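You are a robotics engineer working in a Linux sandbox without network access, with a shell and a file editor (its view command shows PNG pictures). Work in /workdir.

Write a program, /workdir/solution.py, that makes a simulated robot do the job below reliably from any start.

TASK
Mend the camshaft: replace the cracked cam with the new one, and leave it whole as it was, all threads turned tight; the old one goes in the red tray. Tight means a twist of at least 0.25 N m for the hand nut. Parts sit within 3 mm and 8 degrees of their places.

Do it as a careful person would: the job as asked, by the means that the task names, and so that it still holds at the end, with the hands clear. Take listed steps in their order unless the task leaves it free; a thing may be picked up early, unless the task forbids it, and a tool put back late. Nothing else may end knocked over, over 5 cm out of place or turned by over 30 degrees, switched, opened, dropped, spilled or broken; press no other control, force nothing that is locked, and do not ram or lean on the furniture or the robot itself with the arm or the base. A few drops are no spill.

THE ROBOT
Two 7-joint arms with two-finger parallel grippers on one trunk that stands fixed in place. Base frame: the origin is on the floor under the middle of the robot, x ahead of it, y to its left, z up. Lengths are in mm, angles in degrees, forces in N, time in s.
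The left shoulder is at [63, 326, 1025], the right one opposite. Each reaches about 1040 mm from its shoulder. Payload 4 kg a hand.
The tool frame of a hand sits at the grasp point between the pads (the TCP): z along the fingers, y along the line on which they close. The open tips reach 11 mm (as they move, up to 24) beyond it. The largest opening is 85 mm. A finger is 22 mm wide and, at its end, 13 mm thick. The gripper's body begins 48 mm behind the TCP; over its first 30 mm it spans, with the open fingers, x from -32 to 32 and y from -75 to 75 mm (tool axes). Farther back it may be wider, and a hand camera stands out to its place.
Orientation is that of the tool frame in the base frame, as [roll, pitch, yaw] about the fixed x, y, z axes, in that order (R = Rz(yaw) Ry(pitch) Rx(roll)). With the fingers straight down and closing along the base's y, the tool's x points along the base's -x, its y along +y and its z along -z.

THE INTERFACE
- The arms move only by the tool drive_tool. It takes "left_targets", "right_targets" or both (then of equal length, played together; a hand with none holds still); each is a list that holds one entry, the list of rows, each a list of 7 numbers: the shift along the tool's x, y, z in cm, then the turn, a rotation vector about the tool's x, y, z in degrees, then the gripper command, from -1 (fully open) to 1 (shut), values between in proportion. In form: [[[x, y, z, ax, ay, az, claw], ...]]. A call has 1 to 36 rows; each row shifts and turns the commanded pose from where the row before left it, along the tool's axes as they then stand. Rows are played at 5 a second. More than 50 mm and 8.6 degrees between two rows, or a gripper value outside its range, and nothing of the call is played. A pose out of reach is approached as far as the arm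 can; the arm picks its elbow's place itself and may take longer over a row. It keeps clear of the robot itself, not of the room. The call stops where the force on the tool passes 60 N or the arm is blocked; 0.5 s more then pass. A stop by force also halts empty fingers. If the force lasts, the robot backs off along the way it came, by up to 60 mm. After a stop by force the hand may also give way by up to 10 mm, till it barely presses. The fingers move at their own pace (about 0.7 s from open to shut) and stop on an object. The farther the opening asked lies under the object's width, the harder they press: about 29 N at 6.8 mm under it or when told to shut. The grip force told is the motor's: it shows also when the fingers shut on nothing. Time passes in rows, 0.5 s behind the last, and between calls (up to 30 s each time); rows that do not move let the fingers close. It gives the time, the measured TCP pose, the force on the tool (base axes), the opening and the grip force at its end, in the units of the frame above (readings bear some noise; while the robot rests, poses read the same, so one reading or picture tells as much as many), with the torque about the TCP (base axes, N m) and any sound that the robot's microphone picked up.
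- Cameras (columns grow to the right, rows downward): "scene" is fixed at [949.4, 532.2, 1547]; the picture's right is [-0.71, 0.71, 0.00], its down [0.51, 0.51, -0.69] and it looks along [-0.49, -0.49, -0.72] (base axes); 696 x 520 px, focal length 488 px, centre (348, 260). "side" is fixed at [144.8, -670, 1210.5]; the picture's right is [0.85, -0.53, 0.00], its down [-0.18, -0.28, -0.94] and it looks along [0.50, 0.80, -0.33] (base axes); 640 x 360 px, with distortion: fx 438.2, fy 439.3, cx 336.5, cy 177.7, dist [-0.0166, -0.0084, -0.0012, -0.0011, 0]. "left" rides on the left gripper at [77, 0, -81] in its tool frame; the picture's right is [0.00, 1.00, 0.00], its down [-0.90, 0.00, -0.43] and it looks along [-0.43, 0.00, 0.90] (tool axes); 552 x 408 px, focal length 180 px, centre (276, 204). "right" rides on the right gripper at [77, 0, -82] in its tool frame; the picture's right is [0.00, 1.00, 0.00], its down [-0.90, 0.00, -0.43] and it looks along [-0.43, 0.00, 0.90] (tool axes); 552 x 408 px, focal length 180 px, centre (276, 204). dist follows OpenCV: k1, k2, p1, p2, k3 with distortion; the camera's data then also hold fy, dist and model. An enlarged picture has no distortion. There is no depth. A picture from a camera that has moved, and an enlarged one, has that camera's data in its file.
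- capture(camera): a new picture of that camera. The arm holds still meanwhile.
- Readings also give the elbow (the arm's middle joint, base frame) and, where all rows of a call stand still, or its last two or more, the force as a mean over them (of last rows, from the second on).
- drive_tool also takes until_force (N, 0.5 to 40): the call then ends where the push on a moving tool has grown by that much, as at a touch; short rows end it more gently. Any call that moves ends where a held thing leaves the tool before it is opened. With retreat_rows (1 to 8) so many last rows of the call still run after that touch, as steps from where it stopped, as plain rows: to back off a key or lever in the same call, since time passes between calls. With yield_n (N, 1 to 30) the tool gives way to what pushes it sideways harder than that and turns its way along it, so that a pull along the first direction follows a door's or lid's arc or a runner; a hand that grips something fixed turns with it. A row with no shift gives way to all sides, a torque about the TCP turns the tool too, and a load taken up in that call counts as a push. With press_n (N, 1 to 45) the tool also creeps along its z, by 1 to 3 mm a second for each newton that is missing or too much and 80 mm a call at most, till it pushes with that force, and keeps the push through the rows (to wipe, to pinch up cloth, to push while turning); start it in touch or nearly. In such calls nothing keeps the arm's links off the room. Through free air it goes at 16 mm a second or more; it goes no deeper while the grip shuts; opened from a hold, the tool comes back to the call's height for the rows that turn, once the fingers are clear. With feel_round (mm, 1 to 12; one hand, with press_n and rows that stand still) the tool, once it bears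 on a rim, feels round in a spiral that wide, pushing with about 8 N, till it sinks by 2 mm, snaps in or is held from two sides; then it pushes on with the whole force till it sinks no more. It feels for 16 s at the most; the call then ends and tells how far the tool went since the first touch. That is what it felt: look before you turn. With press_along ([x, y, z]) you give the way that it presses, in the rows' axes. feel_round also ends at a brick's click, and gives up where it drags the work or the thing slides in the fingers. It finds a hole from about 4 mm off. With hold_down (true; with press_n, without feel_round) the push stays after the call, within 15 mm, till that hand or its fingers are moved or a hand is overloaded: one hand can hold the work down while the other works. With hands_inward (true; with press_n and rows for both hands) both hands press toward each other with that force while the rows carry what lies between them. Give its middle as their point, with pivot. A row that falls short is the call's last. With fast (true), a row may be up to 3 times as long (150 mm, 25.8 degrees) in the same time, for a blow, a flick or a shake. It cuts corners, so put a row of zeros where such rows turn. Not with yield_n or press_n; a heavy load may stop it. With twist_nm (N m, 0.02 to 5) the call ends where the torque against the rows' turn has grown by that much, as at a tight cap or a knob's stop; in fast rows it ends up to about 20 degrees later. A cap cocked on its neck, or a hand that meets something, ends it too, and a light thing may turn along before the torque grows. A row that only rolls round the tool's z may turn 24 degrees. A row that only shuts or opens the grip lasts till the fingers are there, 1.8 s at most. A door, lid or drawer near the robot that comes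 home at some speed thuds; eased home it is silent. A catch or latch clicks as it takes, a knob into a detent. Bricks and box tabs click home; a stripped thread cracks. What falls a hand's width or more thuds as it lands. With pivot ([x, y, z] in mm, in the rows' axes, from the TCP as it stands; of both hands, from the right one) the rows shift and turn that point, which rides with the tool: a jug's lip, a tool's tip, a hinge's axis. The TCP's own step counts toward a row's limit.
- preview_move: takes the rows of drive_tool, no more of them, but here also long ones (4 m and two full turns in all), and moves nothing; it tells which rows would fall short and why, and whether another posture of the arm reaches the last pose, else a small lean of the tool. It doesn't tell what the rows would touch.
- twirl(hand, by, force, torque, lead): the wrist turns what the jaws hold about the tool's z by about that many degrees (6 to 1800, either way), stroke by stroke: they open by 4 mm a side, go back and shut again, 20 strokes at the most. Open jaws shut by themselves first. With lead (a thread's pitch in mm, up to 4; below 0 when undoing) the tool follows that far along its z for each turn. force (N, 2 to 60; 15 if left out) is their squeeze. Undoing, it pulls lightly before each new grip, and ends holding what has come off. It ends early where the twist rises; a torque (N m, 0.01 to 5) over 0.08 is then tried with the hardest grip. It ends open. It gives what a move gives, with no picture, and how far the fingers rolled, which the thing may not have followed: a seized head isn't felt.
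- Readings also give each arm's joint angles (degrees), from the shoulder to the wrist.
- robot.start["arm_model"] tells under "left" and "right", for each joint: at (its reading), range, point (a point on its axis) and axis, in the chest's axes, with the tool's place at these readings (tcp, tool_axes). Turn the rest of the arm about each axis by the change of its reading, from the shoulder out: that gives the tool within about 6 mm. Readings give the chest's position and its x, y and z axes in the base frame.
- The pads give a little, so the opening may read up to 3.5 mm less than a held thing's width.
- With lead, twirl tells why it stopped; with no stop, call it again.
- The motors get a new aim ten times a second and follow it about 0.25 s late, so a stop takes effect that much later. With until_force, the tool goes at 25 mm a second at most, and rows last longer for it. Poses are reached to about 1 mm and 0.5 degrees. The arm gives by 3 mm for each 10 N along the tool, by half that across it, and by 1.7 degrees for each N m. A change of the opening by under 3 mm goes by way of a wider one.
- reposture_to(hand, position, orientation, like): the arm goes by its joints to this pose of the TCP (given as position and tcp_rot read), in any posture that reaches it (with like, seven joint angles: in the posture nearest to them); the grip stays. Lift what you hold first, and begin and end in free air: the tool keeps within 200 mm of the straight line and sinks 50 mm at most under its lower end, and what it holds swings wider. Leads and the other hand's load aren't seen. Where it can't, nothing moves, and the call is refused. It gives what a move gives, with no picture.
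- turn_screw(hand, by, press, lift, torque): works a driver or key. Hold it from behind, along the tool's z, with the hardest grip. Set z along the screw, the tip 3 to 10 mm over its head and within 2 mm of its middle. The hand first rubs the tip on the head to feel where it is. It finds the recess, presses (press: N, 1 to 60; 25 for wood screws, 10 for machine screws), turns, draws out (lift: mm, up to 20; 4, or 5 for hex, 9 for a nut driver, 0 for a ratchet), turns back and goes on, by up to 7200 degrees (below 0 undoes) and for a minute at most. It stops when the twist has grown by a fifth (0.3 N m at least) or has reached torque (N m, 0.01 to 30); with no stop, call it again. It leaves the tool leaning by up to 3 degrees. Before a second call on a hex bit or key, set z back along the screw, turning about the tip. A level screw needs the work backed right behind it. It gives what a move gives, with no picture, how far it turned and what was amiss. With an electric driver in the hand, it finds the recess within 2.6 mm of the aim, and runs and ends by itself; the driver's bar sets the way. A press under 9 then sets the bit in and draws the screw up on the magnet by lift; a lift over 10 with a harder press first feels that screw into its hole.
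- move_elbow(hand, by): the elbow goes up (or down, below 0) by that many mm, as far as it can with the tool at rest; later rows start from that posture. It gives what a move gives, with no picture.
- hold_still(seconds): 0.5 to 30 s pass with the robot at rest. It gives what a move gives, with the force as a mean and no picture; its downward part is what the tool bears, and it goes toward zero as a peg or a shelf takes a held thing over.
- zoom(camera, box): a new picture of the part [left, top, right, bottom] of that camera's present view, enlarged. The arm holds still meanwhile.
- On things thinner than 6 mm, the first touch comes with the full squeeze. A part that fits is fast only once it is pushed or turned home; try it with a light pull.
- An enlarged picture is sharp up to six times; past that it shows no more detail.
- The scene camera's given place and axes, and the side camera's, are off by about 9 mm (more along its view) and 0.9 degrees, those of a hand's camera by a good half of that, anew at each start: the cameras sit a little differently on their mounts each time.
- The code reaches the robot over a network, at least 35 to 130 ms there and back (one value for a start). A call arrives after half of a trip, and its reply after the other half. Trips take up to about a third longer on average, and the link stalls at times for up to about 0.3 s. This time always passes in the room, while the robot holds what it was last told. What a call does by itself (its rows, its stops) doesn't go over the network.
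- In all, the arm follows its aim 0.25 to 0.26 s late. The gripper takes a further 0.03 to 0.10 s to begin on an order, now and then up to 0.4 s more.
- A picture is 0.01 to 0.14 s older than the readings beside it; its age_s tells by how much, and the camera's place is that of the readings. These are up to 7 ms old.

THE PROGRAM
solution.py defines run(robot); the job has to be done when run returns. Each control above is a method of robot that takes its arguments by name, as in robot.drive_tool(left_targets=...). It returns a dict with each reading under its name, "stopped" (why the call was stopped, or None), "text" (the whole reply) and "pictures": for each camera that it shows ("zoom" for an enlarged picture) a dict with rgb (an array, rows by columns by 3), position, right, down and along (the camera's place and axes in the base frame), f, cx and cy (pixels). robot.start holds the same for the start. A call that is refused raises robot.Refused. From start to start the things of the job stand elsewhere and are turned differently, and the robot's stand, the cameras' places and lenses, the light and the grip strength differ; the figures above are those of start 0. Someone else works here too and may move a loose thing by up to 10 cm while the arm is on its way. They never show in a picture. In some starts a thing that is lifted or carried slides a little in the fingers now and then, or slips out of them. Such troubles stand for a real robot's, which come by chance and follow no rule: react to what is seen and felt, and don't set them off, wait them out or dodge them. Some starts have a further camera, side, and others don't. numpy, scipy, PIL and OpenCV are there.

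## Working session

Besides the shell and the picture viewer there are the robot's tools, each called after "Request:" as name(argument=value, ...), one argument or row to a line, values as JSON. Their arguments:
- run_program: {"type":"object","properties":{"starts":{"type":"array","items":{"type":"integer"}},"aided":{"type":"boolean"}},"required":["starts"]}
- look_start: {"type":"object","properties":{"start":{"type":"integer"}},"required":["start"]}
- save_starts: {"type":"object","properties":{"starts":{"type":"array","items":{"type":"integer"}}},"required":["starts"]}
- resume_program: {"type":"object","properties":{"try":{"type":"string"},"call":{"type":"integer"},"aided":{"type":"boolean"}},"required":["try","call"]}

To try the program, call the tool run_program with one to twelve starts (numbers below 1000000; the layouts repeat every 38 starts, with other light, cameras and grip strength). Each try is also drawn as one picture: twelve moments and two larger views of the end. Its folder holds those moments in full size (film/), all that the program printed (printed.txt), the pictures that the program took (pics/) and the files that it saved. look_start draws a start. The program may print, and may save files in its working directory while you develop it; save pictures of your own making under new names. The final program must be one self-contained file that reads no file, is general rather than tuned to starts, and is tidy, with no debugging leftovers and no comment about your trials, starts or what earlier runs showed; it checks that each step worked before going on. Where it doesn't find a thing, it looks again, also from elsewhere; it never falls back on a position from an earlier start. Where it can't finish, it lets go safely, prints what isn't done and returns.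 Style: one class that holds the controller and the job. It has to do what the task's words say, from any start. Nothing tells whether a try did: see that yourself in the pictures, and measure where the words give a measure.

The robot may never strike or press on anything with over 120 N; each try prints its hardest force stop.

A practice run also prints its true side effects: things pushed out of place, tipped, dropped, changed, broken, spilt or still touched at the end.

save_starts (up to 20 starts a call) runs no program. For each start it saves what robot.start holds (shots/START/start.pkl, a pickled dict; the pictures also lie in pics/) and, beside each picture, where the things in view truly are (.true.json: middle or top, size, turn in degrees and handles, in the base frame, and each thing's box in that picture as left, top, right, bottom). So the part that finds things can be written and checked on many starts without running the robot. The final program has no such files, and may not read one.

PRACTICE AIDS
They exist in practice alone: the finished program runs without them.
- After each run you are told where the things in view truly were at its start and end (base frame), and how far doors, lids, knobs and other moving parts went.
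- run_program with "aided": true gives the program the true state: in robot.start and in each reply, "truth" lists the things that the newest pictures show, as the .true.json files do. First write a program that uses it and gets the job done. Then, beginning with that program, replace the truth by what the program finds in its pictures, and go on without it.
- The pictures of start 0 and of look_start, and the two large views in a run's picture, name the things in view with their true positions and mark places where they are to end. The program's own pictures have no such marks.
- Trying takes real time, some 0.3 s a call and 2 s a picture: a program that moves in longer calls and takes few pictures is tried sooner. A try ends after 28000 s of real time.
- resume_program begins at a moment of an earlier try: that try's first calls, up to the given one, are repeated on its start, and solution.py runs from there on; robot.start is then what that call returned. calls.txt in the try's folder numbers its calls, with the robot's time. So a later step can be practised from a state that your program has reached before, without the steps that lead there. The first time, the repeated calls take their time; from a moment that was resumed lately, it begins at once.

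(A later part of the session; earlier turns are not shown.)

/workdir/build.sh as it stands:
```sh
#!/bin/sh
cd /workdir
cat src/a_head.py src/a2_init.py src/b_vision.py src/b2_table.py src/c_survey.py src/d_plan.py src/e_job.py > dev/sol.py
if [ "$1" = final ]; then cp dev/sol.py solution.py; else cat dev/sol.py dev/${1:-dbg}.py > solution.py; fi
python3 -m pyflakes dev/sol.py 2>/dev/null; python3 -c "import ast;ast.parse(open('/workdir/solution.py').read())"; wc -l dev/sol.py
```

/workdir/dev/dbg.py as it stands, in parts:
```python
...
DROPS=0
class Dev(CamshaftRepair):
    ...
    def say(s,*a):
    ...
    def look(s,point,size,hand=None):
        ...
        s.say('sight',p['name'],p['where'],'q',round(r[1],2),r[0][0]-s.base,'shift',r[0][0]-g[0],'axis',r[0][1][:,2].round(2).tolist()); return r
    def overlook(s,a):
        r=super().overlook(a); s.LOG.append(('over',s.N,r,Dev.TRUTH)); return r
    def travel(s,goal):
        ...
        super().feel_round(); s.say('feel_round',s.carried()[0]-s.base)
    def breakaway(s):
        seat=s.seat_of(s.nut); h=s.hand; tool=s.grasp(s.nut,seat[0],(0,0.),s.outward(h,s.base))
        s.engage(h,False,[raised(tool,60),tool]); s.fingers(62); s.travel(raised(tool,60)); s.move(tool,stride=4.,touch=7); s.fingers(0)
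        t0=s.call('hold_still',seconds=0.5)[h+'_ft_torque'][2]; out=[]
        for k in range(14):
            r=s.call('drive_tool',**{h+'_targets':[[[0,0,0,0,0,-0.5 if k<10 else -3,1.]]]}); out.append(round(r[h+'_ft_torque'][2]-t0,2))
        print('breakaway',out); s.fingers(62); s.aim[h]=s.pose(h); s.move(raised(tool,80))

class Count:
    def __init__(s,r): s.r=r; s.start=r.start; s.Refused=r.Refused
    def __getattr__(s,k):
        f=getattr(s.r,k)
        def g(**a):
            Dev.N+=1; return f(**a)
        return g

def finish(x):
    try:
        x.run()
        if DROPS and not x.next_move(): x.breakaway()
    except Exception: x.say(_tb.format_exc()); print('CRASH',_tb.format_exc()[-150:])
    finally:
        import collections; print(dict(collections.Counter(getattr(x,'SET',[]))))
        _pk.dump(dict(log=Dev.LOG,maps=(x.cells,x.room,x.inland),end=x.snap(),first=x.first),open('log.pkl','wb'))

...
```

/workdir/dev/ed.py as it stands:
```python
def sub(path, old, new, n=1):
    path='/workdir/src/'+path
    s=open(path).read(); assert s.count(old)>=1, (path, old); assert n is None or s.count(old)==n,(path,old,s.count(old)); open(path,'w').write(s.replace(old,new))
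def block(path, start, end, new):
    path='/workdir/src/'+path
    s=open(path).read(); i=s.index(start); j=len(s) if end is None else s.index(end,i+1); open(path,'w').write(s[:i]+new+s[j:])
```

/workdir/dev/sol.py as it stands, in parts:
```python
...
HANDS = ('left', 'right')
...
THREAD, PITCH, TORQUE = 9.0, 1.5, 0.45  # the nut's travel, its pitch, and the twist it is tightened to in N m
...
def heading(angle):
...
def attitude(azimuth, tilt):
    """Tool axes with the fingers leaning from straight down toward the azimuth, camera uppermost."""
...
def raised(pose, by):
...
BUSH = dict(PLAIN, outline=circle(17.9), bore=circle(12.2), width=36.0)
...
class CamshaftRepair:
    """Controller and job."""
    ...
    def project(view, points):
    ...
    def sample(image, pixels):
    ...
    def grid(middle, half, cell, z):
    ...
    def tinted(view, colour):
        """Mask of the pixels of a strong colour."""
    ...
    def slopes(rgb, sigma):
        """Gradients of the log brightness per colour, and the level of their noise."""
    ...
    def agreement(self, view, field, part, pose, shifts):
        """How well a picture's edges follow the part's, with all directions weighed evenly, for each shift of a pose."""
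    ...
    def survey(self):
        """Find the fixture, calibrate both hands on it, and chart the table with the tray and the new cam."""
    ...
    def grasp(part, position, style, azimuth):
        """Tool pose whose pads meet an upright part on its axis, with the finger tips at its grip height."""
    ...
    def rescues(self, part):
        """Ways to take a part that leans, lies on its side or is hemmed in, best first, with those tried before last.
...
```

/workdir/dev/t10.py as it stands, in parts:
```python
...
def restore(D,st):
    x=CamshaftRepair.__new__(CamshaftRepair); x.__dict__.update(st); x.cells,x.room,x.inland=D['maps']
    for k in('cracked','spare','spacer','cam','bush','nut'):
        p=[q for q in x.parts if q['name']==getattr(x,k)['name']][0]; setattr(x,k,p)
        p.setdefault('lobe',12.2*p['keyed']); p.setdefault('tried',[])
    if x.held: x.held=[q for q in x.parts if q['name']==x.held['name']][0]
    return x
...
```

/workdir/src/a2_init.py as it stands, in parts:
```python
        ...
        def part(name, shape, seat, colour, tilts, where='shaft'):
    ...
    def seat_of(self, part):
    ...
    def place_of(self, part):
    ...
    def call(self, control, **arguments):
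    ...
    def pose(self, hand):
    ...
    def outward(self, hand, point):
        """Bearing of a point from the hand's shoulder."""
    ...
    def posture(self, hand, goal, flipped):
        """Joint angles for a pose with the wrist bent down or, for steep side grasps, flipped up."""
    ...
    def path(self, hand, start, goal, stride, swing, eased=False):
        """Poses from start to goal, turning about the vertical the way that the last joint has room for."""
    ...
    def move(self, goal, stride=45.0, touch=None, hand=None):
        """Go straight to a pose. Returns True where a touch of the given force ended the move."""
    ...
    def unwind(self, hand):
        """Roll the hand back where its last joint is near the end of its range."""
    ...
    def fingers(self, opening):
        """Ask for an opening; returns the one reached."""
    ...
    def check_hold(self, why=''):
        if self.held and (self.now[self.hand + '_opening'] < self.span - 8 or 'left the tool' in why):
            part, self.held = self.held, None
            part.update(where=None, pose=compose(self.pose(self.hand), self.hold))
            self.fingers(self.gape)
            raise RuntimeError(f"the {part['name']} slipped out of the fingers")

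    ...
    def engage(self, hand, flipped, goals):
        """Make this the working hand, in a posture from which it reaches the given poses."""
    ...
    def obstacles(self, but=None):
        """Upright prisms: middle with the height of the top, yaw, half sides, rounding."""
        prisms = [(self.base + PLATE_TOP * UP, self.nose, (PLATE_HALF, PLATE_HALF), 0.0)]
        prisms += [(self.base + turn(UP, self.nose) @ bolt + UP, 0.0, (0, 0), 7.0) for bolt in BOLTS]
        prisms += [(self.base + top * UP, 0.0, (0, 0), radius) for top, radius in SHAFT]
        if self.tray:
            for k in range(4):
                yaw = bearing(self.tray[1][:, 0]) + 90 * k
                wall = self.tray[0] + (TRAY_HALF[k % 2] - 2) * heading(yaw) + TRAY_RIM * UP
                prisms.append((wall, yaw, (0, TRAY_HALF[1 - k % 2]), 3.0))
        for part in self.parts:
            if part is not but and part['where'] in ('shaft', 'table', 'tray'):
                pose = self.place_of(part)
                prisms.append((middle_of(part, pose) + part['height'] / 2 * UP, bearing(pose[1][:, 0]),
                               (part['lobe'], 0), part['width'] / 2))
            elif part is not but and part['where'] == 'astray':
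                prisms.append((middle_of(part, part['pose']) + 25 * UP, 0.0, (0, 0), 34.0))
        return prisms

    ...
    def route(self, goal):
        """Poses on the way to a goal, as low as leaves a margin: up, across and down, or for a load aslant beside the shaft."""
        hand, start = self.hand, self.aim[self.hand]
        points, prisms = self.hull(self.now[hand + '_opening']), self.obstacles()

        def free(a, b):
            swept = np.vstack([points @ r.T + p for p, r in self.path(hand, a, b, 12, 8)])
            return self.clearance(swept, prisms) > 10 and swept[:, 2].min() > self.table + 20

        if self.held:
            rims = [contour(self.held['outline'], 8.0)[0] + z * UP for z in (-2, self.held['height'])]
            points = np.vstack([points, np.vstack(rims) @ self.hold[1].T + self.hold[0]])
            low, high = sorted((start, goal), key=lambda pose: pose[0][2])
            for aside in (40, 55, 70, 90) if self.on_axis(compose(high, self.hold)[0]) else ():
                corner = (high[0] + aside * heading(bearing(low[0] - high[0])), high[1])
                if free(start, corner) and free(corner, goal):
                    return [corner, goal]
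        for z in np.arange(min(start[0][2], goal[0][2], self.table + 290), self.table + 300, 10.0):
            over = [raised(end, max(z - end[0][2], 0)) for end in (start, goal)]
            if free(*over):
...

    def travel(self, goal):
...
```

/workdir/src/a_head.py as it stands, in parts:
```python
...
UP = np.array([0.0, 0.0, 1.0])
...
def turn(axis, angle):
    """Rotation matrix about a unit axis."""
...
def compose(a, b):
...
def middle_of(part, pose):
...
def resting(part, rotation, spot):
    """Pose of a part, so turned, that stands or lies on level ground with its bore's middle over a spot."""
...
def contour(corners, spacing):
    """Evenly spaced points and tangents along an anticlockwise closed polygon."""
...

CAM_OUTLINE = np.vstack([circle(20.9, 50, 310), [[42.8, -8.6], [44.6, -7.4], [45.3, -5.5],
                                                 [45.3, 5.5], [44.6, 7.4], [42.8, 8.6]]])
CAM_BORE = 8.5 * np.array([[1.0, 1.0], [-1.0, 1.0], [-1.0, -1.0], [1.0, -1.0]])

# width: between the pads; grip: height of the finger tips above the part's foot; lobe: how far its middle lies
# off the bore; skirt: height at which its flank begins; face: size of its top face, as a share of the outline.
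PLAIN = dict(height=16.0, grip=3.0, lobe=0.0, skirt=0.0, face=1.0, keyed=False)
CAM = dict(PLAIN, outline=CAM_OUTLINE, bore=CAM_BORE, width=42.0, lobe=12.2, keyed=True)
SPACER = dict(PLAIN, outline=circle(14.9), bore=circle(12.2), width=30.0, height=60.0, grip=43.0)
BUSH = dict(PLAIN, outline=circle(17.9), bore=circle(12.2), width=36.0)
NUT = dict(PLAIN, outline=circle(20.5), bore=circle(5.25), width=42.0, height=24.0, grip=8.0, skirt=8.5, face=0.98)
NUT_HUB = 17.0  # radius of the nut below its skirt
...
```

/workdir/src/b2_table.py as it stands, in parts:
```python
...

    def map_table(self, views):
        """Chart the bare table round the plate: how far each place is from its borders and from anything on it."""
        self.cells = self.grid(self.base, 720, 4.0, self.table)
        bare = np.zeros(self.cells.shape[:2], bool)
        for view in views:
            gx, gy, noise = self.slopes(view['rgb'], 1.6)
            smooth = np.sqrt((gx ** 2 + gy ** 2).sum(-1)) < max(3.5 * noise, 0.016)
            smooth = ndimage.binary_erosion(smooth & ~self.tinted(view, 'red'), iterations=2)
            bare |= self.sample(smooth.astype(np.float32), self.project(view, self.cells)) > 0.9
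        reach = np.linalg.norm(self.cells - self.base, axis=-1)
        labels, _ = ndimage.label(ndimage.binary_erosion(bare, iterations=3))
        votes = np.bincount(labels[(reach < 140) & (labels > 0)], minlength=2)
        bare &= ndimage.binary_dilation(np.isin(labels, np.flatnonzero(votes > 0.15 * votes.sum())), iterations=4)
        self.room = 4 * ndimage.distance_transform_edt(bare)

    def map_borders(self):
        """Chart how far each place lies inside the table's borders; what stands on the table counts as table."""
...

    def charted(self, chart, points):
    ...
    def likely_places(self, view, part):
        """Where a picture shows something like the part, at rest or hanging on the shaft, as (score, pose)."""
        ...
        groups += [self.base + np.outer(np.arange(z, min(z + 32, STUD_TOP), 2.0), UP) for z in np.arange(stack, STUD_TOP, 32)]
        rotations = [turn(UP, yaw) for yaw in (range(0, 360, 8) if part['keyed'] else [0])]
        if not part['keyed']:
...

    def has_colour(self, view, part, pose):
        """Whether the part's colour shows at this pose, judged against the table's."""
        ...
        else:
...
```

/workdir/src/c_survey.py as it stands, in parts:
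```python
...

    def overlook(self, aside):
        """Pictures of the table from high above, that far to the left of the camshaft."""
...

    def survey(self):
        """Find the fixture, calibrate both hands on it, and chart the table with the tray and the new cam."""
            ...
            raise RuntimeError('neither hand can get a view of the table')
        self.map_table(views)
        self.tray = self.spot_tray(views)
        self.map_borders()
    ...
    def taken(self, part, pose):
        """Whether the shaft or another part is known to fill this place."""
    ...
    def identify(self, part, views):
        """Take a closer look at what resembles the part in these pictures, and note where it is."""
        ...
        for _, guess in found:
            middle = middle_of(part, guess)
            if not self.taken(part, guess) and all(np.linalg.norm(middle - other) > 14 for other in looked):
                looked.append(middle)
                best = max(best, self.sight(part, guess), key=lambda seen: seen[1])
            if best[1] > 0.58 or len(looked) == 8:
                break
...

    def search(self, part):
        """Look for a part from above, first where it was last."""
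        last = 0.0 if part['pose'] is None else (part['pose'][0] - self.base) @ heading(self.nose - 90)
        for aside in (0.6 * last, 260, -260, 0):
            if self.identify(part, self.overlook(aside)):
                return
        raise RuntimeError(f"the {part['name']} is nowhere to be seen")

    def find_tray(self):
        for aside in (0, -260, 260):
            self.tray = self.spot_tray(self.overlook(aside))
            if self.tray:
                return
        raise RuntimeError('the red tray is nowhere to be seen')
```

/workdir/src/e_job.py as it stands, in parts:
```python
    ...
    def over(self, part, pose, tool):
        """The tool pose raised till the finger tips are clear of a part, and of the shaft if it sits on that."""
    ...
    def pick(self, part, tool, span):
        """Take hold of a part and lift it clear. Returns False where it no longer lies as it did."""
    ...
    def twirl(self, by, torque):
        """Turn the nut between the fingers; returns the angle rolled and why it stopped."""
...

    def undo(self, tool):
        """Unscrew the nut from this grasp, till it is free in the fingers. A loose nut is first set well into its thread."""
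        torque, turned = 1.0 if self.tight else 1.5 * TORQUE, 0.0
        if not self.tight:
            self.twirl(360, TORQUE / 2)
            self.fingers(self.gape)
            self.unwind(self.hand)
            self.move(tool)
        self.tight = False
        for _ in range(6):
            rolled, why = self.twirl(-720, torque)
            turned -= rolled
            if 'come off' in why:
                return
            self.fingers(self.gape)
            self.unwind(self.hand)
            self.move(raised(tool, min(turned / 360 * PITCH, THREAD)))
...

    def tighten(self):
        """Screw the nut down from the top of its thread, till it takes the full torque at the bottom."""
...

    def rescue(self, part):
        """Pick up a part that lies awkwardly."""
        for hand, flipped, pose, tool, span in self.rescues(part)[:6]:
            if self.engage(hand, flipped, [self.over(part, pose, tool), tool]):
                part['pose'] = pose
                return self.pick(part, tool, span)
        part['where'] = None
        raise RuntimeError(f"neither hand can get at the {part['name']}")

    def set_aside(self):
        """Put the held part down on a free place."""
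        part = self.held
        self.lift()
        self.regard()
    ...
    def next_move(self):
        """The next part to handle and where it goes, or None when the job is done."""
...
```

```bash
cd /workdir && grep -h "twirl -" runs/01[346]_*/trace.txt | sed -E 's/^\[[0-9]+ #[0-9]+\] //; s/\[.*//' | sed -E 's/(left|right) //; s/at about.*//' | awk '{k=$1" "$2; $1="";$2="";r=$3;$3=""; print k,$0}' | sort | uniq -c; echo; for d in runs/01[346]_*; do echo -n "$(basename $d): "; grep "twirl" $d/trace.txt | sed -E 's/^\[[0-9]+ #[0-9]+\] twirl -?[0-9]+ (left|right) //; s/\[.*//; s/the twist at the wrist rose to the torque asked for/TQ/; s/it has come off its thread and is still held/OFF/; s/it turns too hard, or the strokes slip, at about/HARD/; s/ None//; s/\.0 / /' | tr '\n' '|'; echo; done
```

```text
    102 twirl -720    None
     34 twirl -720    it has come off its thread and is still held
      2 twirl -720    it turns too hard, or the strokes slip,
      1 twirl -720    the twist at the wrist rose to the torque asked for

013_start17: -720 |-720 |-720 |-180 OFF |
013_start18: -720 |-720 |-720 |-180 OFF |
013_start19: -720 |-710 |-720 |-170 OFF |720 |720 |720 |27 TQ |
013_start21: -720 |-720 |-720 |-190 OFF |
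013_start22: -720 |-720 |-720 |-170 OFF |
013_start23: -720 |-720 |-720 |-170 OFF |
013_start24: -720 |-720 |-720 |-180 OFF |720 |720 |720 |21 TQ |
013_start25: -720 |-720 |-720 |-180 OFF |720 |720 |720 |21 TQ |
013_start26: -720 |-720 |-720 |-180 OFF |
013_start27: -720 |-720 |-720 |-180 OFF |720 |720 |720 |11 TQ |
013_start28: -720 |-720 |-720 |-200 OFF |
013_start29: -720 |-720 |-720 |-200 OFF |720 |720 |720 |17 TQ |
014_start31: -720 |-720 |-720 |-180 OFF |720 |720 |720 |21 TQ |
014_start33: -720 |-720 |-720 |-190 OFF |720 |720 |720 |27 TQ |
014_start34: -720 |-720 |-720 |-180 OFF |720 |720 |720 |21 TQ |
014_start35: -720 |-720 |-720 |-200 OFF |720 |720 |720 |27 TQ |
014_start36: -720 |-720 |-720 |-170 OFF |720 |720 |720 |21 TQ |
014_start37: -720 |-720 |-720 |-170 OFF |720 |720 |720 |11 TQ |
014_start55: -720 |-720 |-720 |-180 OFF |720 |720 |720 |32 TQ |
014_start59: -720 |-720 |-720 |-190 OFF |720 |720 |720 |11 TQ |
014_start60: -720 |-720 |-720 |-180 OFF |720 |720 |720 |34 TQ |
014_start61: -720 |-720 |-720 |-170 OFF |720 |720 |720 |11 TQ |
014_start64: -720 |-720 |-720 |-180 OFF |720 |720 |720 |34 TQ |
014_start66: -720 |-720 |-720 |-200 OFF |720 |720 |720 |27 TQ |
016_start39: -720 |-720 |-720 |-170 OFF |720 |720 |720 |11 TQ |
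016_start40: -720 |-720 |-720 |-190 OFF |720 |720 |720 |21 TQ |
016_start41: -720 |-720 |-720 |-180 OFF |
016_start43: -720 |-720 |-720 |-160 OFF |720 |720 |720 |11 TQ |
016_start45: -720 |-720 |-720 |-170 OFF |720 |720 |720 |20 TQ |
016_start46: -720 |-720 |-720 |-180 OFF |720 |720 |720 |20 TQ |
016_start47: -720 |-720 |-720 |-170 OFF |720 |720 |720 |11 TQ |
016_start49: -720 |-720 |-720 |-190 OFF |
016_start50: -720 |-720 |-720 |-329 HARD 0.96 N m |-479 HARD 0.86 N m |-248 TQ |360 |-500 OFF |
016_start51: -720 |-720 |-720 |-190 OFF |720 |720 |720 |20 TQ |
```

```bash
cd /workdir && python3 - <<'E'
import sys; sys.path.insert(0,'dev')
from ed import *
block('e_job.py','    def undo(self, tool):','    def tighten(self):','''    def undo(self, tool):
        """Unscrew the nut from this grasp, till it is free in the fingers. One that is loose or binds is turned in a little first."""
        breakaway, inward, turned = 2.2 * TORQUE if self.tight else 1.5 * TORQUE, not self.tight, 0.0
        self.tight = False
        for _ in range(9):
            rolled, why = self.twirl(360, TORQUE / 2) if inward else self.twirl(-720, breakaway if turned < 180 else TORQUE)
            if 'come off' in why:
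                return
            turned, inward = turned - rolled, bool(why) and not inward
            self.fingers(self.gape)
            self.unwind(self.hand)
            self.move(raised(tool, np.clip(turned / 360 * PITCH, 0, THREAD)))
        self.nut.update(where=None, pose=self.seat_of(self.nut))
        raise RuntimeError('the hand nut does not come off')

''')
sub('a2_init.py','self.span - 8 or','self.span - 5.5 or')
E
ls runs/016_start39; grep -h "hand nut\|hand_nut\|nut" runs/016_start39/*.txt | grep -v "^\[" | cut -c1-600 | head; python3 - <<'E'
import pickle
L=pickle.load(open('/workdir/runs/016_start39/log.pkl','rb'))['log']
for e in L:
    if e[0]=='over': print(e[3]); break
E
```

```text
calls.txt
film
film.png
log.pkl
pics
printed.txt
solution.py
trace.txt
Done: the new cam is in, the hand nut is tight and the cracked cam lies in the tray.
[{'name': 'cam', 'centre': [594.0, 260.0, 748.0], 'size': [42.0, 66.0, 16.0], 'yaw': -109.0, 'tilt': 0, 'foot_top_z': [740.0, 756.0]}, {'name': 'spacer tube', 'centre': [635.0, 50.0, 816.0], 'size': [30.0, 30.0, 60.0], 'yaw': -90.0, 'tilt': 0, 'foot_top_z': [786.0, 846.0]}, {'name': 'cam', 'centre': [623.0, 50.0, 854.0], 'size': [42.0, 66.0, 16.0], 'yaw': -90.0, 'tilt': 0, 'foot_top_z': [846.0, 862.0]}, {'name': 'bearing bush', 'centre': [635.0, 50.0, 870.0], 'size': [36.0, 36.0, 16.0], 'yaw': -90.0, 'tilt': 0, 'foot_top_z': [862.0, 878.0]}, {'name': 'hand nut', 'centre': [635.0, 50.0, 890.0], 'size': [42.0, 42.0, 24.0], 'yaw': -90.0, 'tilt': 0, 'foot_top_z': [878.0, 902.0]}, {'name': 'cracked cam', 'centre': [623.0, 50.0, 778.0], 'size': [42.0, 66.0, 16.0], 'yaw': -90.0, 'tilt': 0, 'foot_top_z': [770.0, 786.0]}, {'name': 'worn tray', 'top': [692.0, -198.0, 744.0], 'size': [144.0, 114.0], 'yaw': -97.0}, {'name': 'red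 tray', 'centre': [692.0, -198.0, 757.0], 'size': [150.0, 120.0, 35.0], 'yaw': -97.0, 'tilt': 0, 'foot_top_z': [740.0, 775.0]}]
```

```bash
cd /workdir && cat > dev/tq.py <<'E'

def run(robot):
    x=CamshaftRepair(robot); x.survey(); h='right'
    seat=x.seat_of(x.nut); tool=x.grasp(x.nut,seat[0],(0,0.),x.outward(h,x.base))
    x.engage(h,False,[raised(tool,60),tool]); x.span,x.gape=42,62; x.fingers(62); x.travel(raised(tool,60)); x.move(tool,stride=4.,touch=7)
    def yaw():
        t=robot.capture(camera=h).get('truth') or []
        return [(q['yaw'],q['foot_top_z'][0]) for q in t if q['name']=='hand nut']
    def home():
        x.fingers(62); x.unwind(h); x.aim[h]=x.pose(h); x.move(tool)
    def probe(sign,step,n,limit):
        x.fingers(0); t0=x.call('hold_still',seconds=0.5)[h+'_ft_torque'][2]; out=[]
        for k in range(n):
            r=x.call('drive_tool',**{h+'_targets':[[[0,0,0,0,0,sign*step,1.]]]}); t=r[h+'_ft_torque'][2]-t0
            out.append((round(t,2),(yaw() or [[None]])[0][0]) if k%2 else round(t,2))
            if abs(t)>limit or r['stopped']: break
        print('probe',sign,out); home()
    print('start',yaw())
    for back,tq in ((-90,.45),(-110,.45),(-135,.45),(-100,.55),(-120,.55)):
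        a=x.twirl(back,1.0); home(); y=yaw()
        b=x.twirl(720,tq); home(); print(back,a[0],y,tq,b[0],b[1][:25],yaw())
    x.twirl(-60,1.0); home(); print(yaw())
    x.twirl(30,1.0); home(); print(yaw())
    probe(1,1.5,50,0.8); print(yaw())
    x.twirl(-90,1.5); home(); x.twirl(720,.45); home(); print(yaw())
    probe(1,0.5,16,0.7); print(yaw())
    x.move(raised(tool,80))
E
./build.sh tq
```

```text
1411 dev/sol.py
```

Request:
run_program(
  starts=[39],
  aided=true,
)

```text
start 39: the program crashed; ended at 407 s after 179 calls; force stops 0; side effects: none; picture: runs/017_start39/film.png
truly, at the start (base frame, mm): cam middle [594.0, 260.0, 748.0], turned -109.0 degrees; spacer tube middle [635.0, 50.0, 816.0], turned -90.0 degrees; cam middle [623.0, 50.0, 854.0], turned -90.0 degrees; bearing bush middle [635.0, 50.0, 870.0], turned -90.0 degrees; hand nut middle [635.0, 50.0, 890.0], turned -90.0 degrees; cracked cam middle [623.0, 50.0, 778.0], turned -90.0 degrees; worn tray top [692.0, -198.0, 744.0], turned -97.0 degrees
truly, at the end (base frame, mm): cam middle [594.0, 260.0, 748.0], turned -109.0 degrees; spacer tube middle [635.0, 50.0, 816.0], turned -91.0 degrees; cam middle [623.0, 50.0, 854.0], turned -91.0 degrees; bearing bush middle [635.0, 50.0, 870.0], turned -91.0 degrees; hand nut middle [635.0, 50.0, 890.0], turned -110.0 degrees; cracked cam middle [623.0, 50.0, 778.0], turned -90.0 degrees; worn tray top [692.0, -198.0, 744.0], turned -97.0 degrees; camshaft leaflet middle [891.0, 135.0, 873.0], turned -93.0 degrees; red tray middle [692.0, -198.0, 757.0], turned -97.0 degrees
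start [(-90.0, 878.0)]
-90 -90.0 [(0.0, 878.0)] 0.45 96.0 the twist at the wrist ro [(-109.0, 878.0)]
-110 -110.0 [(1.0, 878.0)] 0.45 96.0 the twist at the wrist ro [(-110.0, 878.0)]
-135 -135.0 [(25.0, 878.0)] 0.45 121.0 the twist at the wrist ro [(-112.0, 878.0)]
-100 -100.0 [(-30.0, 878.0)] 0.55 71.0 the twist at the wrist ro [(-110.0, 878.0)]
-120 -120.0 [(9.0, 878.0)] 0.55 121.0 the twist at the wrist ro [(-110.0, 878.0)]
[(-50.0, 878.0)]
[(-79.0, 878.0)]
probe 1 [0.17, (0.22, -82.0), 0.19, (0.27, -85.0), 0.18, (0.12, -88.0), 0.29, (0.24, -91.0), 0.32, (0.28, -94.0), 0.32, (0.34, -97.0), 0.45, (0.38, -99.0), 0.38, (0.26, -100.0), 0.26, (0.45, -100.0), 0.28, (0.47, -103.0), 0.62, (0.48, -105.0), 0.63, (0.72, -107.0), 0.81]
[(-108.0, 878.0)]
[(-110.0, 878.0)]
probe 1 [0.08, (0.29, -109.0), 0.43, (0.51, -110.0), 0.35, (0.43, -110.0), 0.36, (0.23, -110.0), 0.43, (0.22, -110.0), 0.43, (0.27, -110.0), 0.67, (0.61, -110.0), 0.64, (0.64, -110.0)]
[(-110.0, 878.0)]
Traceback (most recent call last):
  File "solution.py", line 1438, in run
    x.move(raised(tool,80))
    ~~~~~~^^^^^^^^^^^^^^^^^
  File "solution.py", line 243, in move
    return self.follow(hand, self.path(hand, self.aim[hand], goal, stride, 8.0, eased=touch is None), touch)
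           ~~~~~~~~~~~^^^^^^^^^^^^^^^^^^^^^^^^^^^^^^^^^^^^^^^^^^^^^^^^^^^^^^^^^^^^^^^^^^^^^^^^^^^^^^^^^^^^^^
  File "solution.py", line 258, in follow
    raise RuntimeError(reply['stopped'] or f'the {hand} hand fell short of its aim')
RuntimeError: the right hand fell short of its aim
```

View /workdir/runs/016_start50/film.png

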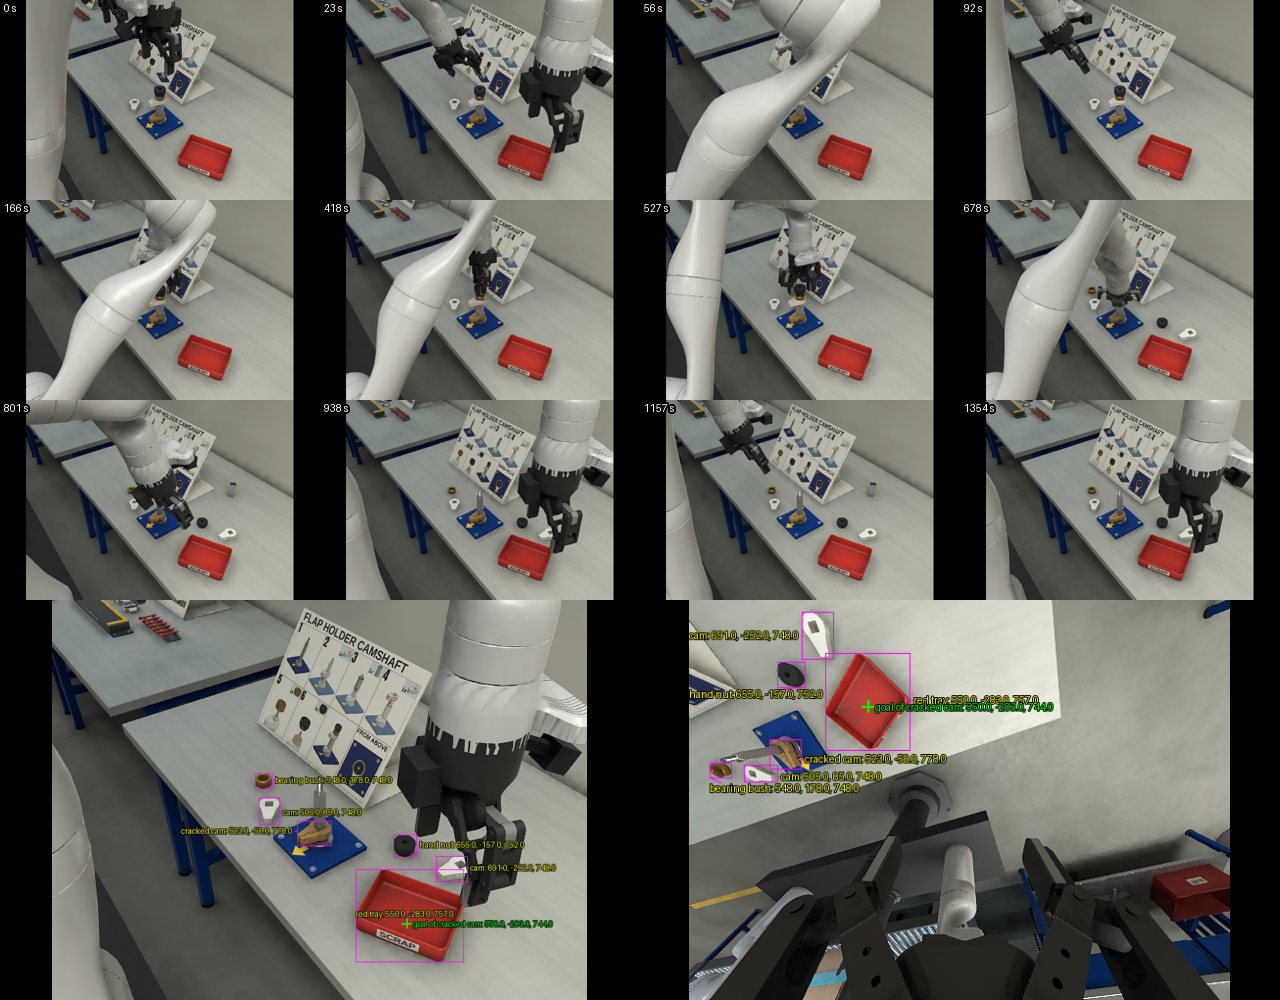

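```bash
cd /workdir && grep -v "sight\|still\|engage" runs/016_start49/trace.txt | cut -c1-190 | awk '/DROP spacer/{f=1} f' | head -70; echo ------; grep -v "sight\|still" runs/016_start45/trace.txt | cut -c1-190 | awk '/DROP spacer/{f=1} f' | grep -n "EXC\|==\|pick\|DROP" | head -30
```

```text
[497 #135] #### DROP spacer tube [68.4 75.7 96.9]
[498 #136] EXC RuntimeError('the spacer tube slipped out of the fingers') 
[503 #149] == rescue spacer tube [ 49.9 129.5  15. ] axis [-0.22, -0.98, 0.0]
[503 #149] EXC RuntimeError('neither hand can get at the spacer tube') 
[540 #162] == rescue spacer tube [36.5 70.8 15. ] axis [0.22, 0.97, 0.0]
[540 #162] EXC RuntimeError('neither hand can get at the spacer tube') 
[581 #175] == rescue spacer tube [37.1 70.9 15. ] axis [0.22, 0.98, -0.0]
[581 #175] EXC RuntimeError('neither hand can get at the spacer tube') 
[741 #219] reposture_to left None [58.8, -4.6, 2.1, 108.8, 20.5, 64.6, -63.5]
[744 #232] == rescue spacer tube [36.8 71.2 15. ] axis [0.22, 0.97, -0.0]
[744 #232] EXC RuntimeError('neither hand can get at the spacer tube') 
[780 #245] == rescue spacer tube [36.6 71.  15. ] axis [0.22, 0.98, -0.0]
[780 #245] EXC RuntimeError('neither hand can get at the spacer tube') 
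[817 #258] == rescue spacer tube [36.8 70.9 15. ] axis [0.22, 0.97, -0.0]
[817 #258] EXC RuntimeError('neither hand can get at the spacer tube') 
[857 #271] == rescue spacer tube [36.8 70.9 15. ] axis [0.22, 0.97, -0.0]
[857 #271] EXC RuntimeError('neither hand can get at the spacer tube') 
[900 #284] == rescue spacer tube [36.8 71.  15. ] axis [0.22, 0.97, -0.0]
[900 #284] EXC RuntimeError('neither hand can get at the spacer tube') 
[985 #310] == rescue spacer tube [36.2 70.2 15. ] axis [0.22, 0.98, 0.0]
[985 #310] EXC RuntimeError('neither hand can get at the spacer tube') 
[1025 #323] == rescue spacer tube [ 49.8 129.4  14.9] axis [-0.22, -0.97, 0.0]
[1025 #323] EXC RuntimeError('neither hand can get at the spacer tube') 
[1065 #336] == rescue spacer tube [36.4 71.1 15. ] axis [0.22, 0.98, 0.0]
[1065 #336] EXC RuntimeError('neither hand can get at the spacer tube') 
[1108 #349] == rescue spacer tube [36.5 70.8 15. ] axis [0.22, 0.97, -0.0]
[1108 #349] EXC RuntimeError('neither hand can get at the spacer tube') 
[1150 #362] == rescue spacer tube [36.5 70.8 15. ] axis [0.22, 0.97, -0.0]
[1150 #362] EXC RuntimeError('neither hand can get at the spacer tube') 
[1192 #375] == rescue spacer tube [36.5 70.8 15. ] axis [0.22, 0.97, -0.0]
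[1192 #375] EXC RuntimeError('neither hand can get at the spacer tube') 
------
1:[456 #99] #### DROP spacer tube [ 35.7 -48.9 156.2]
2:[458 #100] EXC RuntimeError('the spacer tube slipped out of the fingers') 
4:[462 #107] == rescue spacer tube [200.6  -6.4  15. ] axis [-0.87, 0.49, 0.0]
5:[462 #107] EXC RuntimeError('neither hand can get at the spacer tube') 
7:[486 #114] == rescue spacer tube [200.9  -6.4  15. ] axis [-0.87, 0.49, 0.0]
8:[486 #114] EXC RuntimeError('neither hand can get at the spacer tube') 
10:[508 #121] == rescue spacer tube [200.7  -6.4  15. ] axis [-0.87, 0.49, 0.0]
11:[508 #121] EXC RuntimeError('neither hand can get at the spacer tube') 
13:[528 #128] == rescue spacer tube [200.4  -6.4  15. ] axis [-0.87, 0.49, 0.0]
14:[528 #128] EXC RuntimeError('neither hand can get at the spacer tube') 
16:[549 #135] == rescue spacer tube [200.5  -6.4  15. ] axis [-0.87, 0.49, 0.0]
17:[549 #135] EXC RuntimeError('neither hand can get at the spacer tube') 
19:[573 #142] == rescue spacer tube [200.7  -6.4  15. ] axis [-0.87, 0.49, 0.0]
22:[605 #147] pick spacer tube z [0.5, -0.28, -0.82] az 151 30.0
23:[621 #154] picked True 29.8 27.3 [33.1, 80.4, 2.4, 18.4, 30.7, 66.6, 108.8]
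31:[656 #171] == transfer cracked cam shaft -> tray [ 0.  0. 30.] 180
34:[678 #177] pick cracked cam z [0.82, -0.0, -0.57] az 0 42.0
36:[703 #185] picked True 41.5 26.6 [40.5, 37.8, 3.9, 103.5, -73.8, -29.5, 46.0]
38:[706 #186] #### DROP cracked cam [ -32.2 -394.5   41.7]
39:[708 #187] EXC RuntimeError('the cracked cam slipped out of the fingers') 
42:[721 #198] == transfer cracked cam table -> tray [ -44.7 -359.4    0. ] 147
44:[721 #199] pick cracked cam z [0.0, 0.0, -1.0] az -13 42.0
45:[762 #206] picked True 41.4 26.4 [-6.1, 51.8, 3.8, 74.8, -3.8, 53.5, -2.9]
51:[777 #214] == transfer new cam table -> shaft [-49.4 298.9   0. ] 39
53:[785 #219] pick new cam z [0.0, 0.0, -1.0] az 39 42.0
54:[800 #226] picked True 41.7 27.1 [7.9, 51.4, -0.1, 75.4, 0.3, 53.1, -48.1]
59:[818 #234] == transfer new cam table -> shaft [-71.5 215.3   0. ] -140
61:[829 #239] pick new cam z [0.63, 0.53, -0.57] az 40 42.0
62:[846 #246] picked True 41.5 26.8 [71.0, 66.4, 46.0, 100.9, 26.0, -39.6, -60.1]
68:[871 #255] == transfer spacer tube table -> shaft [ 24.6 227.4   0. ] 8
```

```bash
cd /workdir && cat dev/t11.py; cat dev/t15.py | head -40
```

```text
import sys; sys.path.insert(0,'/workdir/dev')
from t10 import *
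rng=np.random.default_rng(1)
for run in sys.argv[2:]:
    D=pickle.load(open(f'/workdir/runs/{run}/log.pkl','rb'))
    x=restore(D,D['end']); x.fixture={}; x.held=None
    order=[x.spare,x.spacer,x.cam,x.bush,x.nut]; res={}; t=time.time()
    for n in range(int(sys.argv[1])):
        k=rng.integers(5); part=order[k]
        for i,p in enumerate(order): p['where']='shaft' if i<k else 'hand'
        stance='up' if part['keyed'] else rng.choice(['up','lying','inv'] if k==4 else ['up','lying'])
        while True:
            R=turn(UP,rng.uniform(0,360))@{'up':np.eye(3),'lying':turn([0,1,0],90),'inv':turn([1,0,0],180)}[stance]
            spot=x.base+heading(rng.uniform(0,360))*rng.uniform(40,66 if stance=='up' else 200); spot[2]=x.ground(spot)
            pose=resting(part,R,spot)
            pts=np.vstack([contour(part['outline'],3.)[0]+z*UP for z in np.linspace(0,part['height'],5)])@R.T+pose[0]
            if x.clearance(pts+0.5*UP,x.obstacles(but=part)[:6],terrain=False)>0 and x.charted(x.inland,spot[None])[0]>10 and not x.in_tray(spot): break
        part.update(where='astray',pose=pose,tried=[])
        w=x.rescues(part); ok=bool(w); b=None
        if w:
            hand,f,end,tool,span=w[0]; x.hand=hand; x.held=part; x.hold=compose(invert(tool),end); x.span=span; part['where']='hand'
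            b=x.berths(); x.held=None
        key=(part['name'][:5],str(stance)); res.setdefault(key,[]).append(2 if b else 1 if ok else 0)
        if not b: print('  ',key,(spot-x.base)@turn(UP,x.nose),round(wrap(bearing(R[:,0 if stance=='up' else 2])-x.nose)),'grasp' if ok else '-')
    print(run,x.base,round(time.time()-t),{k:''.join(map(str,v)) for k,v in res.items()})
import sys,pickle; sys.path.insert(0,'/workdir/dev')
from t10 import *
from show import mont
ims=[]
for run in sys.argv[1:]:
    D=pickle.load(open(f'/workdir/runs/{run}/log.pkl','rb')); x=restore(D,D['end'])
    ov=[e for e in D['log'] if e[0]=='over'][0][2]
    x.map_table(ov); x.map_borders()
    im=0
    for v in ov: im=np.maximum(im,x.sample(v['rgb'],x.project(v,x.cells)))
    im=im[...,::-1].copy(); im[np.abs(x.inland)<5]=(0,255,0); im[np.abs(x.room-42)<3]=(0,255,255)
    im=np.ascontiguousarray(im.transpose(1,0,2)[::-1,::-1][70:-110,30:-30]); im=cv2.resize(im,None,fx=1.6,fy=1.6); cv2.putText(im,run[4:],(4,16),0,0.5,(255,255,255),1); ims.append(im)
mont(ims,3)
```

```bash
cd /workdir && python3 - <<'E'
import sys; sys.path.insert(0,'dev')
from ed import *
sub('a_head.py','''# width: between the pads; grip: height of the finger tips above the part's foot; lobe: how far its middle lies
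# off the bore; skirt: height at which its flank begins; face: size of its top face, as a share of the outline.
PLAIN = dict(height=16.0, grip=3.0, lobe=0.0, skirt=0.0, face=1.0, keyed=False)
CAM = dict(PLAIN, outline=CAM_OUTLINE, bore=CAM_BORE, width=42.0, lobe=12.2, keyed=True)
''','''# width: between the pads; grip: height of the finger tips above the part's foot; lobe: how far its middle lies
# off the bore; skirt: height at which its flank begins; face: size of its top face, as a share of the outline;
# side: how it is turned when it lies on its side.
PLAIN = dict(height=16.0, grip=3.0, lobe=0.0, skirt=0.0, face=1.0, keyed=False, side=turn([0, 1, 0], 90))
CAM = dict(PLAIN, outline=CAM_OUTLINE, bore=CAM_BORE, width=42.0, lobe=12.2, keyed=True,
           side=turn([0, 1, 0], 17) @ turn([1, 0, 0], 90))
''')
sub('a_head.py','''CAM_OUTLINE = np''','''def rims(part, pose):
    """Points round the lower and the upper edge of a part."""
    return np.vstack([contour(part['outline'], 8.0)[0] + z * UP for z in (0, part['height'])]) @ pose[1].T + pose[0]


CAM_OUTLINE = np''')
sub('a2_init.py','''                prisms.append((middle_of(part, part['pose']) + 25 * UP, 0.0, (0, 0), 34.0))
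''','''                points = rims(part, part['pose'])
                middle, sides, yaw = cv2.minAreaRect(points[:, :2].astype(np.float32))
                prisms.append((np.r_[middle, points[:, 2].max()], yaw, np.array(sides) / 2 - 6, 8.0))
''')
sub('a2_init.py','''            rims = [contour(self.held['outline'], 8.0)[0] + z * UP for z in (-2, self.held['height'])]
            points = np.vstack([points, np.vstack(rims) @ self.hold[1].T + self.hold[0]])
''','''            points = np.vstack([points, rims(self.held, compose(self.hold, (-2 * UP, np.eye(3))))])
''')
block('e_job.py','    def rescue(self, part):','    def set_aside(self):','''    def rescue(self, part):
        """Pick up a part that lies awkwardly or, where no grasp is free, a neighbour that hems it in."""
        gaps = [(np.linalg.norm(middle_of(p, p['pose']) - middle_of(part, part['pose'])), p)
                for p in self.parts if p['where'] in ('table', 'astray')]
        for gap, target in sorted(gaps, key=lambda entry: entry[0]):
            for hand, flipped, pose, tool, span in self.rescues(target)[:6] if gap < 120 else ():
                if self.engage(hand, flipped, [self.over(target, pose, tool), tool]):
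                    target.update(where='astray', pose=pose)
                    return self.pick(target, tool, span)
        part['where'] = None
        raise RuntimeError(f"neither hand can get at the {part['name']}")

''')
block('b2_table.py',"        rotations = [turn(UP, yaw) for yaw in (range(0, 360, 8)",'    def has_colour','''        stances = [[turn(UP, yaw) for yaw in (range(0, 360, 8) if part['keyed'] else [0])],
                   [turn(UP, yaw) @ part['side'] for yaw in range(0, 360 if part['skirt'] or part['keyed'] else 180, 10)]]
        if part['skirt']:
            stances[0].append(turn([1, 0, 0], 180))
        found = []
        for spots, rotations in itertools.product(groups, stances):
            middle = spots.mean(0)
            score = np.array([self.agreement(view, field, part, resting(part, r, middle), spots - middle) for r in rotations])
            r, s = np.unravel_index(score.argmax(), score.shape)
            pose = resting(part, rotations[r], spots[s])
            if score[r, s] > 0.35:
                inland = self.charted(self.inland, spots[[s]])[0] > 0
                found.append((score[r, s] + 0.15 * inland + 0.15 * self.has_colour(view, part, pose), pose))
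        return found

''')
E
./build.sh; cat dev/t12.py; cat dev/t13.py | head -50
```

```text
1421 dev/sol.py
import sys,pickle,glob,time; sys.path.insert(0,'/workdir/dev')
from t10 import *
import collections
from multiprocessing import Pool
def truth_of(e,name):
    for t in e[5][1] or []:
        if t['name'].split()[-1]==name.split()[-1] and (name.split()[-1]!='cam' or True): yield t
def one(run):
    D=pickle.load(open(f'/workdir/runs/{run}/log.pkl','rb')); L=D['log']
    x=restore(D,D['end']); P={p['name']:p for p in x.parts}; out=[]; seen=collections.Counter()
    for e in L:
        if e[0]=='held':
            continue
            seen[e[3]]+=1
            r=x.fit_held(e[2],P[e[3]],e[4],e[5]); out.append(('held',run,e[1],e[3],True,e[-1][1],r[1],np.linalg.norm(r[0][0]-e[-1][0][0]),1))
        elif e[0]=='rest' and e[-1][1]>0:
            key=(e[3],tuple((e[-1][0][0]//25).astype(int)))
            if seen[key]>1: continue
            seen[key]+=1
            p=P[e[3]]; pose,q=x.fit_resting(e[2],p,e[4],10,18 if e[5][0] else 180)
            if e[5][0] in(None,'astray'):
                l=x.fit_leaning(e[2],p,e[4],12 if e[5][0] else 180); pose,q=l if l[1]>q+0.06 else (pose,q)
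            d=min([np.linalg.norm(np.array(t['centre'])-middle_of(p,pose)) for t in truth_of(e,e[3])]+[99])
            out.append(('rest',run,e[1],e[3],d<6,e[-1][1],q*x.has_colour(e[2],p,pose),np.linalg.norm(pose[0]-e[-1][0][0]),pose[1][2,2]))
    return out
if __name__=='__main__':
    runs=sys.argv[1:] or [r.split('/')[-1] for r in glob.glob('/workdir/runs/012_*')]
    R=sum(Pool(2).map(one,runs),[]); pickle.dump(R,open('/workdir/dev/t12.pkl','wb'))
    for kind in('held','rest'):
        for name in SH if 0 else sorted({r[3] for r in R}):
            for ok in(True,False):
                S=[r for r in R if r[0]==kind and r[3]==name and r[4]==ok]
                if S: print(kind,name,ok,len(S),'old',np.percentile([r[5] for r in S],[0,10,50,90,100]).round(2).tolist(),'new',np.percentile([r[6] for r in S],[0,10,50,90,100]).round(2).tolist(),'moved',round(np.percentile([r[7] for r in S],90),1))
import sys,pickle; sys.path.insert(0,'/workdir/dev')
from show import *
from t10 import restore
R=pickle.load(open('dev/t12.pkl','rb'))
S=[r for r in R if r[0]=='rest' and (not r[4] and r[6]>0.42)]
ims=[]
for r in S[:12]:
    D=pickle.load(open(f'runs/{r[1]}/log.pkl','rb')); x=restore(D,D['end']); p=[q for q in x.parts if q['name']==r[3]][0]
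    e=[e for e in D['log'] if e[0]=='rest' and e[1]==r[2]][0]
    pose,q=x.fit_resting(e[2],p,e[4],10,18 if e[5][0] else 180)
    if e[5][0] in(None,'astray'):
        l=x.fit_leaning(e[2],p,e[4],12 if e[5][0] else 180); pose,q=l if l[1]>q+0.06 else (pose,q)
    ims.append(draw(e[2],e[3],pose,f"{r[1][9:]} #{r[2]} {r[3][:6]} {r[4]} {q:.2f}",360))
    print(r[1],r[2],middle_of(p,pose).round(),pose[1][:,2].round(2),[(t['centre'],t.get('tilt')) for t in e[5][1] or [] if t['name'].split()[-1]==r[3].split()[-1]])
print(len(S)); mont(ims)
```

```bash
cd /workdir && python3 - <<'E'
import sys; sys.path.insert(0,'dev')
from ed import *
sub('e_job.py','if gap < 120 else','if gap < 80 else')
sub('c_survey.py','''            middle = middle_of(part, guess)
            if not self.taken(part, guess) and all(np.linalg.norm(middle - other) > 14 for other in looked):
                looked.append(middle)
''','''            mark = np.r_[middle_of(part, guess), 20 * guess[1][2, 2]]
            if not self.taken(part, guess) and all(np.linalg.norm(mark - other) > 14 for other in looked):
                looked.append(mark)
''')
sub('c_survey.py','len(looked) == 8','len(looked) == 10')
block('c_survey.py','    def overlook(self, aside):','    def survey(self):','''    def overlook(self, aside, far=False):
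        """Pictures of the table from high above, that far to the left of the camshaft; far: of the table's back."""
        ahead, left = heading(self.nose + 180), heading(self.nose - 90)
        middle = self.base + aside * left
        for hand in sorted(HANDS, key=lambda h: np.linalg.norm(self.shoulder[h] - middle)):
            for back in (150, 230):
                goal = (middle - back * ahead + 320 * UP, attitude(self.nose + 180, 38 if far else 22))
                if self.posture(hand, goal, False) is not None and self.engage(hand, False, [goal]):
                    self.travel(goal)
                    self.fingers(85)
                    return [self.look(middle + side * left + (300 if far else 30) * ahead, 520) for side in (-210, 210)]
        return []

''')
sub('c_survey.py','''        self.map_table(views)
        self.tray''','''        self.cells = self.grid(self.base, 720, 4.0, self.table)
        self.room = np.zeros(self.cells.shape[:2])
        self.map_table(views)
        self.tray''')
block('c_survey.py','    def search(self, part):','    def find_tray(self):','''    def search(self, part):
        """Look for a part from above, first where it was last."""
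        last = 0.0 if part['pose'] is None else (part['pose'][0] - self.base) @ heading(self.nose - 90)
        for aside, far in ((0.6 * last, False), (260, False), (-260, False), (-200, True), (200, True), (0, False)):
            views = self.overlook(aside, far)
            if far:
                self.map_table(views)
                self.map_borders()
            if self.identify(part, views):
                return
        raise RuntimeError(f"the {part['name']} is nowhere to be seen")

''')
block('b2_table.py','    def map_table(self, views):','    def map_borders','''    def map_table(self, views):
        """Add to the chart of the bare table round the plate: how far each place is from its borders and from anything on it."""
        bare, known = np.zeros(self.room.shape, bool), self.room > 0
        for view in views:
            gx, gy, noise = self.slopes(view['rgb'], 1.6)
            smooth = np.sqrt((gx ** 2 + gy ** 2).sum(-1)) < max(3.5 * noise, 0.016)
            smooth = ndimage.binary_erosion(smooth & ~self.tinted(view, 'red'), iterations=2)
            bare |= self.sample(smooth.astype(np.float32), self.project(view, self.cells)) > 0.9
        labels, _ = ndimage.label(ndimage.binary_erosion(bare, iterations=3))
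        votes = np.bincount(labels[(known | (np.linalg.norm(self.cells - self.base, axis=-1) < 140)) & (labels > 0)], minlength=2)
        bare &= ndimage.binary_dilation(np.isin(labels, np.flatnonzero(votes > 0.15 * votes.sum())), iterations=4)
        self.room = 4 * ndimage.distance_transform_edt(bare | known)

''')
s=open('dev/dbg.py').read()
s=s.replace("def overlook(s,a):\n        r=super().overlook(a);","def overlook(s,*a):\n        r=super().overlook(*a); s.say('overlook',a,len(r));")
s=s.replace("        if DROPS and not x.next_move(): x.breakaway()\n","")
i=s.index("    def breakaway"); j=s.index("class Count"); s=s[:i]+"\n"+s[j:]
open('dev/dbg.py','w').write(s)
s=open('dev/t10.py').read()
s=s.replace("p.setdefault('tried',[])","p.setdefault('tried',[]); p.setdefault('side',(CAM if p['keyed'] else BUSH)['side'])")
open('dev/t10.py','w').write(s)
E
./build.sh
cat > dev/t18.py <<'E'
import sys,pickle,glob,time; sys.path.insert(0,'/workdir/dev')
from t10 import *
from multiprocessing import Pool
def one(run):
    D=pickle.load(open(f'/workdir/runs/{run}/log.pkl','rb')); L=D['log']; out=[]
    states=[e for e in L if e[0]=='state']; seen={}
    for e in L:
        if e[0]!='over' or not e[2] or not e[3]: continue
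        st=[s for s in states if s[1]<=e[1]][-1][2]; first=st['base'] is None
        y=restore(D,states[1][2] if first else st)
        if first: y.spare['where']=None
        lost=[p for p in y.parts if p['where'] is None]
        if not lost: continue
        part=lost[0]
        others=[middle_of(p,y.place_of(p)) for p in y.parts if p['where'] in('shaft','table','tray')]
        T=[t for t in e[3] if t['name'].split()[-1]==part['name'].split()[-1] and 'centre' in t and all(np.linalg.norm(o-t['centre'])>8 for o in others)]
        if not T: continue
        key=tuple(T[0]['centre']); seen[key]=seen.get(key,0)+1
        if seen[key]>2: continue
        f=sorted((c for v in e[2] for c in y.likely_places(v,part)),key=lambda c:-c[0]); looked=[]; rank=None; order=''
        for s,g in f:
            mark=np.r_[middle_of(part,g),20*g[1][2,2]]
            if not y.taken(part,g) and all(np.linalg.norm(mark-o)>14 for o in looked):
                looked.append(mark); near=np.linalg.norm(mark[:3]-T[0]['centre'])<16
                lying=45<T[0].get('tilt',0)<135; ok=near and (abs(g[1][2,2])<0.7)==lying
                order+='T' if ok else 'n' if near else '.'
            if len(looked)==10: break
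        out.append(f"{part['name'][:5]}{'*' if T[0].get('tilt',0)>10 else ''}:{order}")
    return run,out
if __name__=='__main__':
    runs=sorted(r.split('/')[-1] for a in sys.argv[1:] for r in glob.glob('/workdir/runs/'+a))
    for r,o in Pool(2).map(one,runs): print(r,' '.join(o))
E
time python3 dev/t18.py '016_*' '012_*'
```

```text
1425 dev/sol.py
Still running in the background as job /tmp/bash_jobs.1000/3d8a6ce025b9 (pid 5728).
```

```bash
top -bn1 | head -12; cat /tmp/bash_jobs.1000/3d8a6ce025b9/stdout /tmp/bash_jobs.1000/3d8a6ce025b9/stderr
```

```text
top - 13:38:48 up  6:38,  0 users,  load average: 1.67, 1.94, 1.70
Tasks: 78 total, 2 running, 76 sleep, 0 d-sleep, 0 stopped, 0 zombie
%Cpu(s): 43.2 us,  2.3 sy,  0.0 ni, 45.5 id,  0.0 wa,  0.0 hi,  0.0 si,  9.1 st 
MiB Mem :   3987.3 total,   2826.2 free,    961.3 used,    429.8 buff/cache     
MiB Swap:      0.0 total,      0.0 free,      0.0 used.   3025.9 avail Mem 

  PID USER      PR  NI    VIRT    RES    SHR S  %CPU  %MEM     TIME+ COMMAND
 5742 agent     20   0  805140 406436  19720 R  97.1  10.0  19:04.46 python3.13
    1 root      10 -10   68332  13576   9936 S   0.0   0.3   2:12.38 process_a+
    2 root      20   0       0      0      0 S   0.0   0.0   0:00.00 kthreadd
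    3 root      20   0       0      0      0 S   0.0   0.0   0:00.00 pool_work+
    4 root       0 -20       0      0      0 I   0.0   0.0   0:00.00 kworker/R+
1425 dev/sol.py
```

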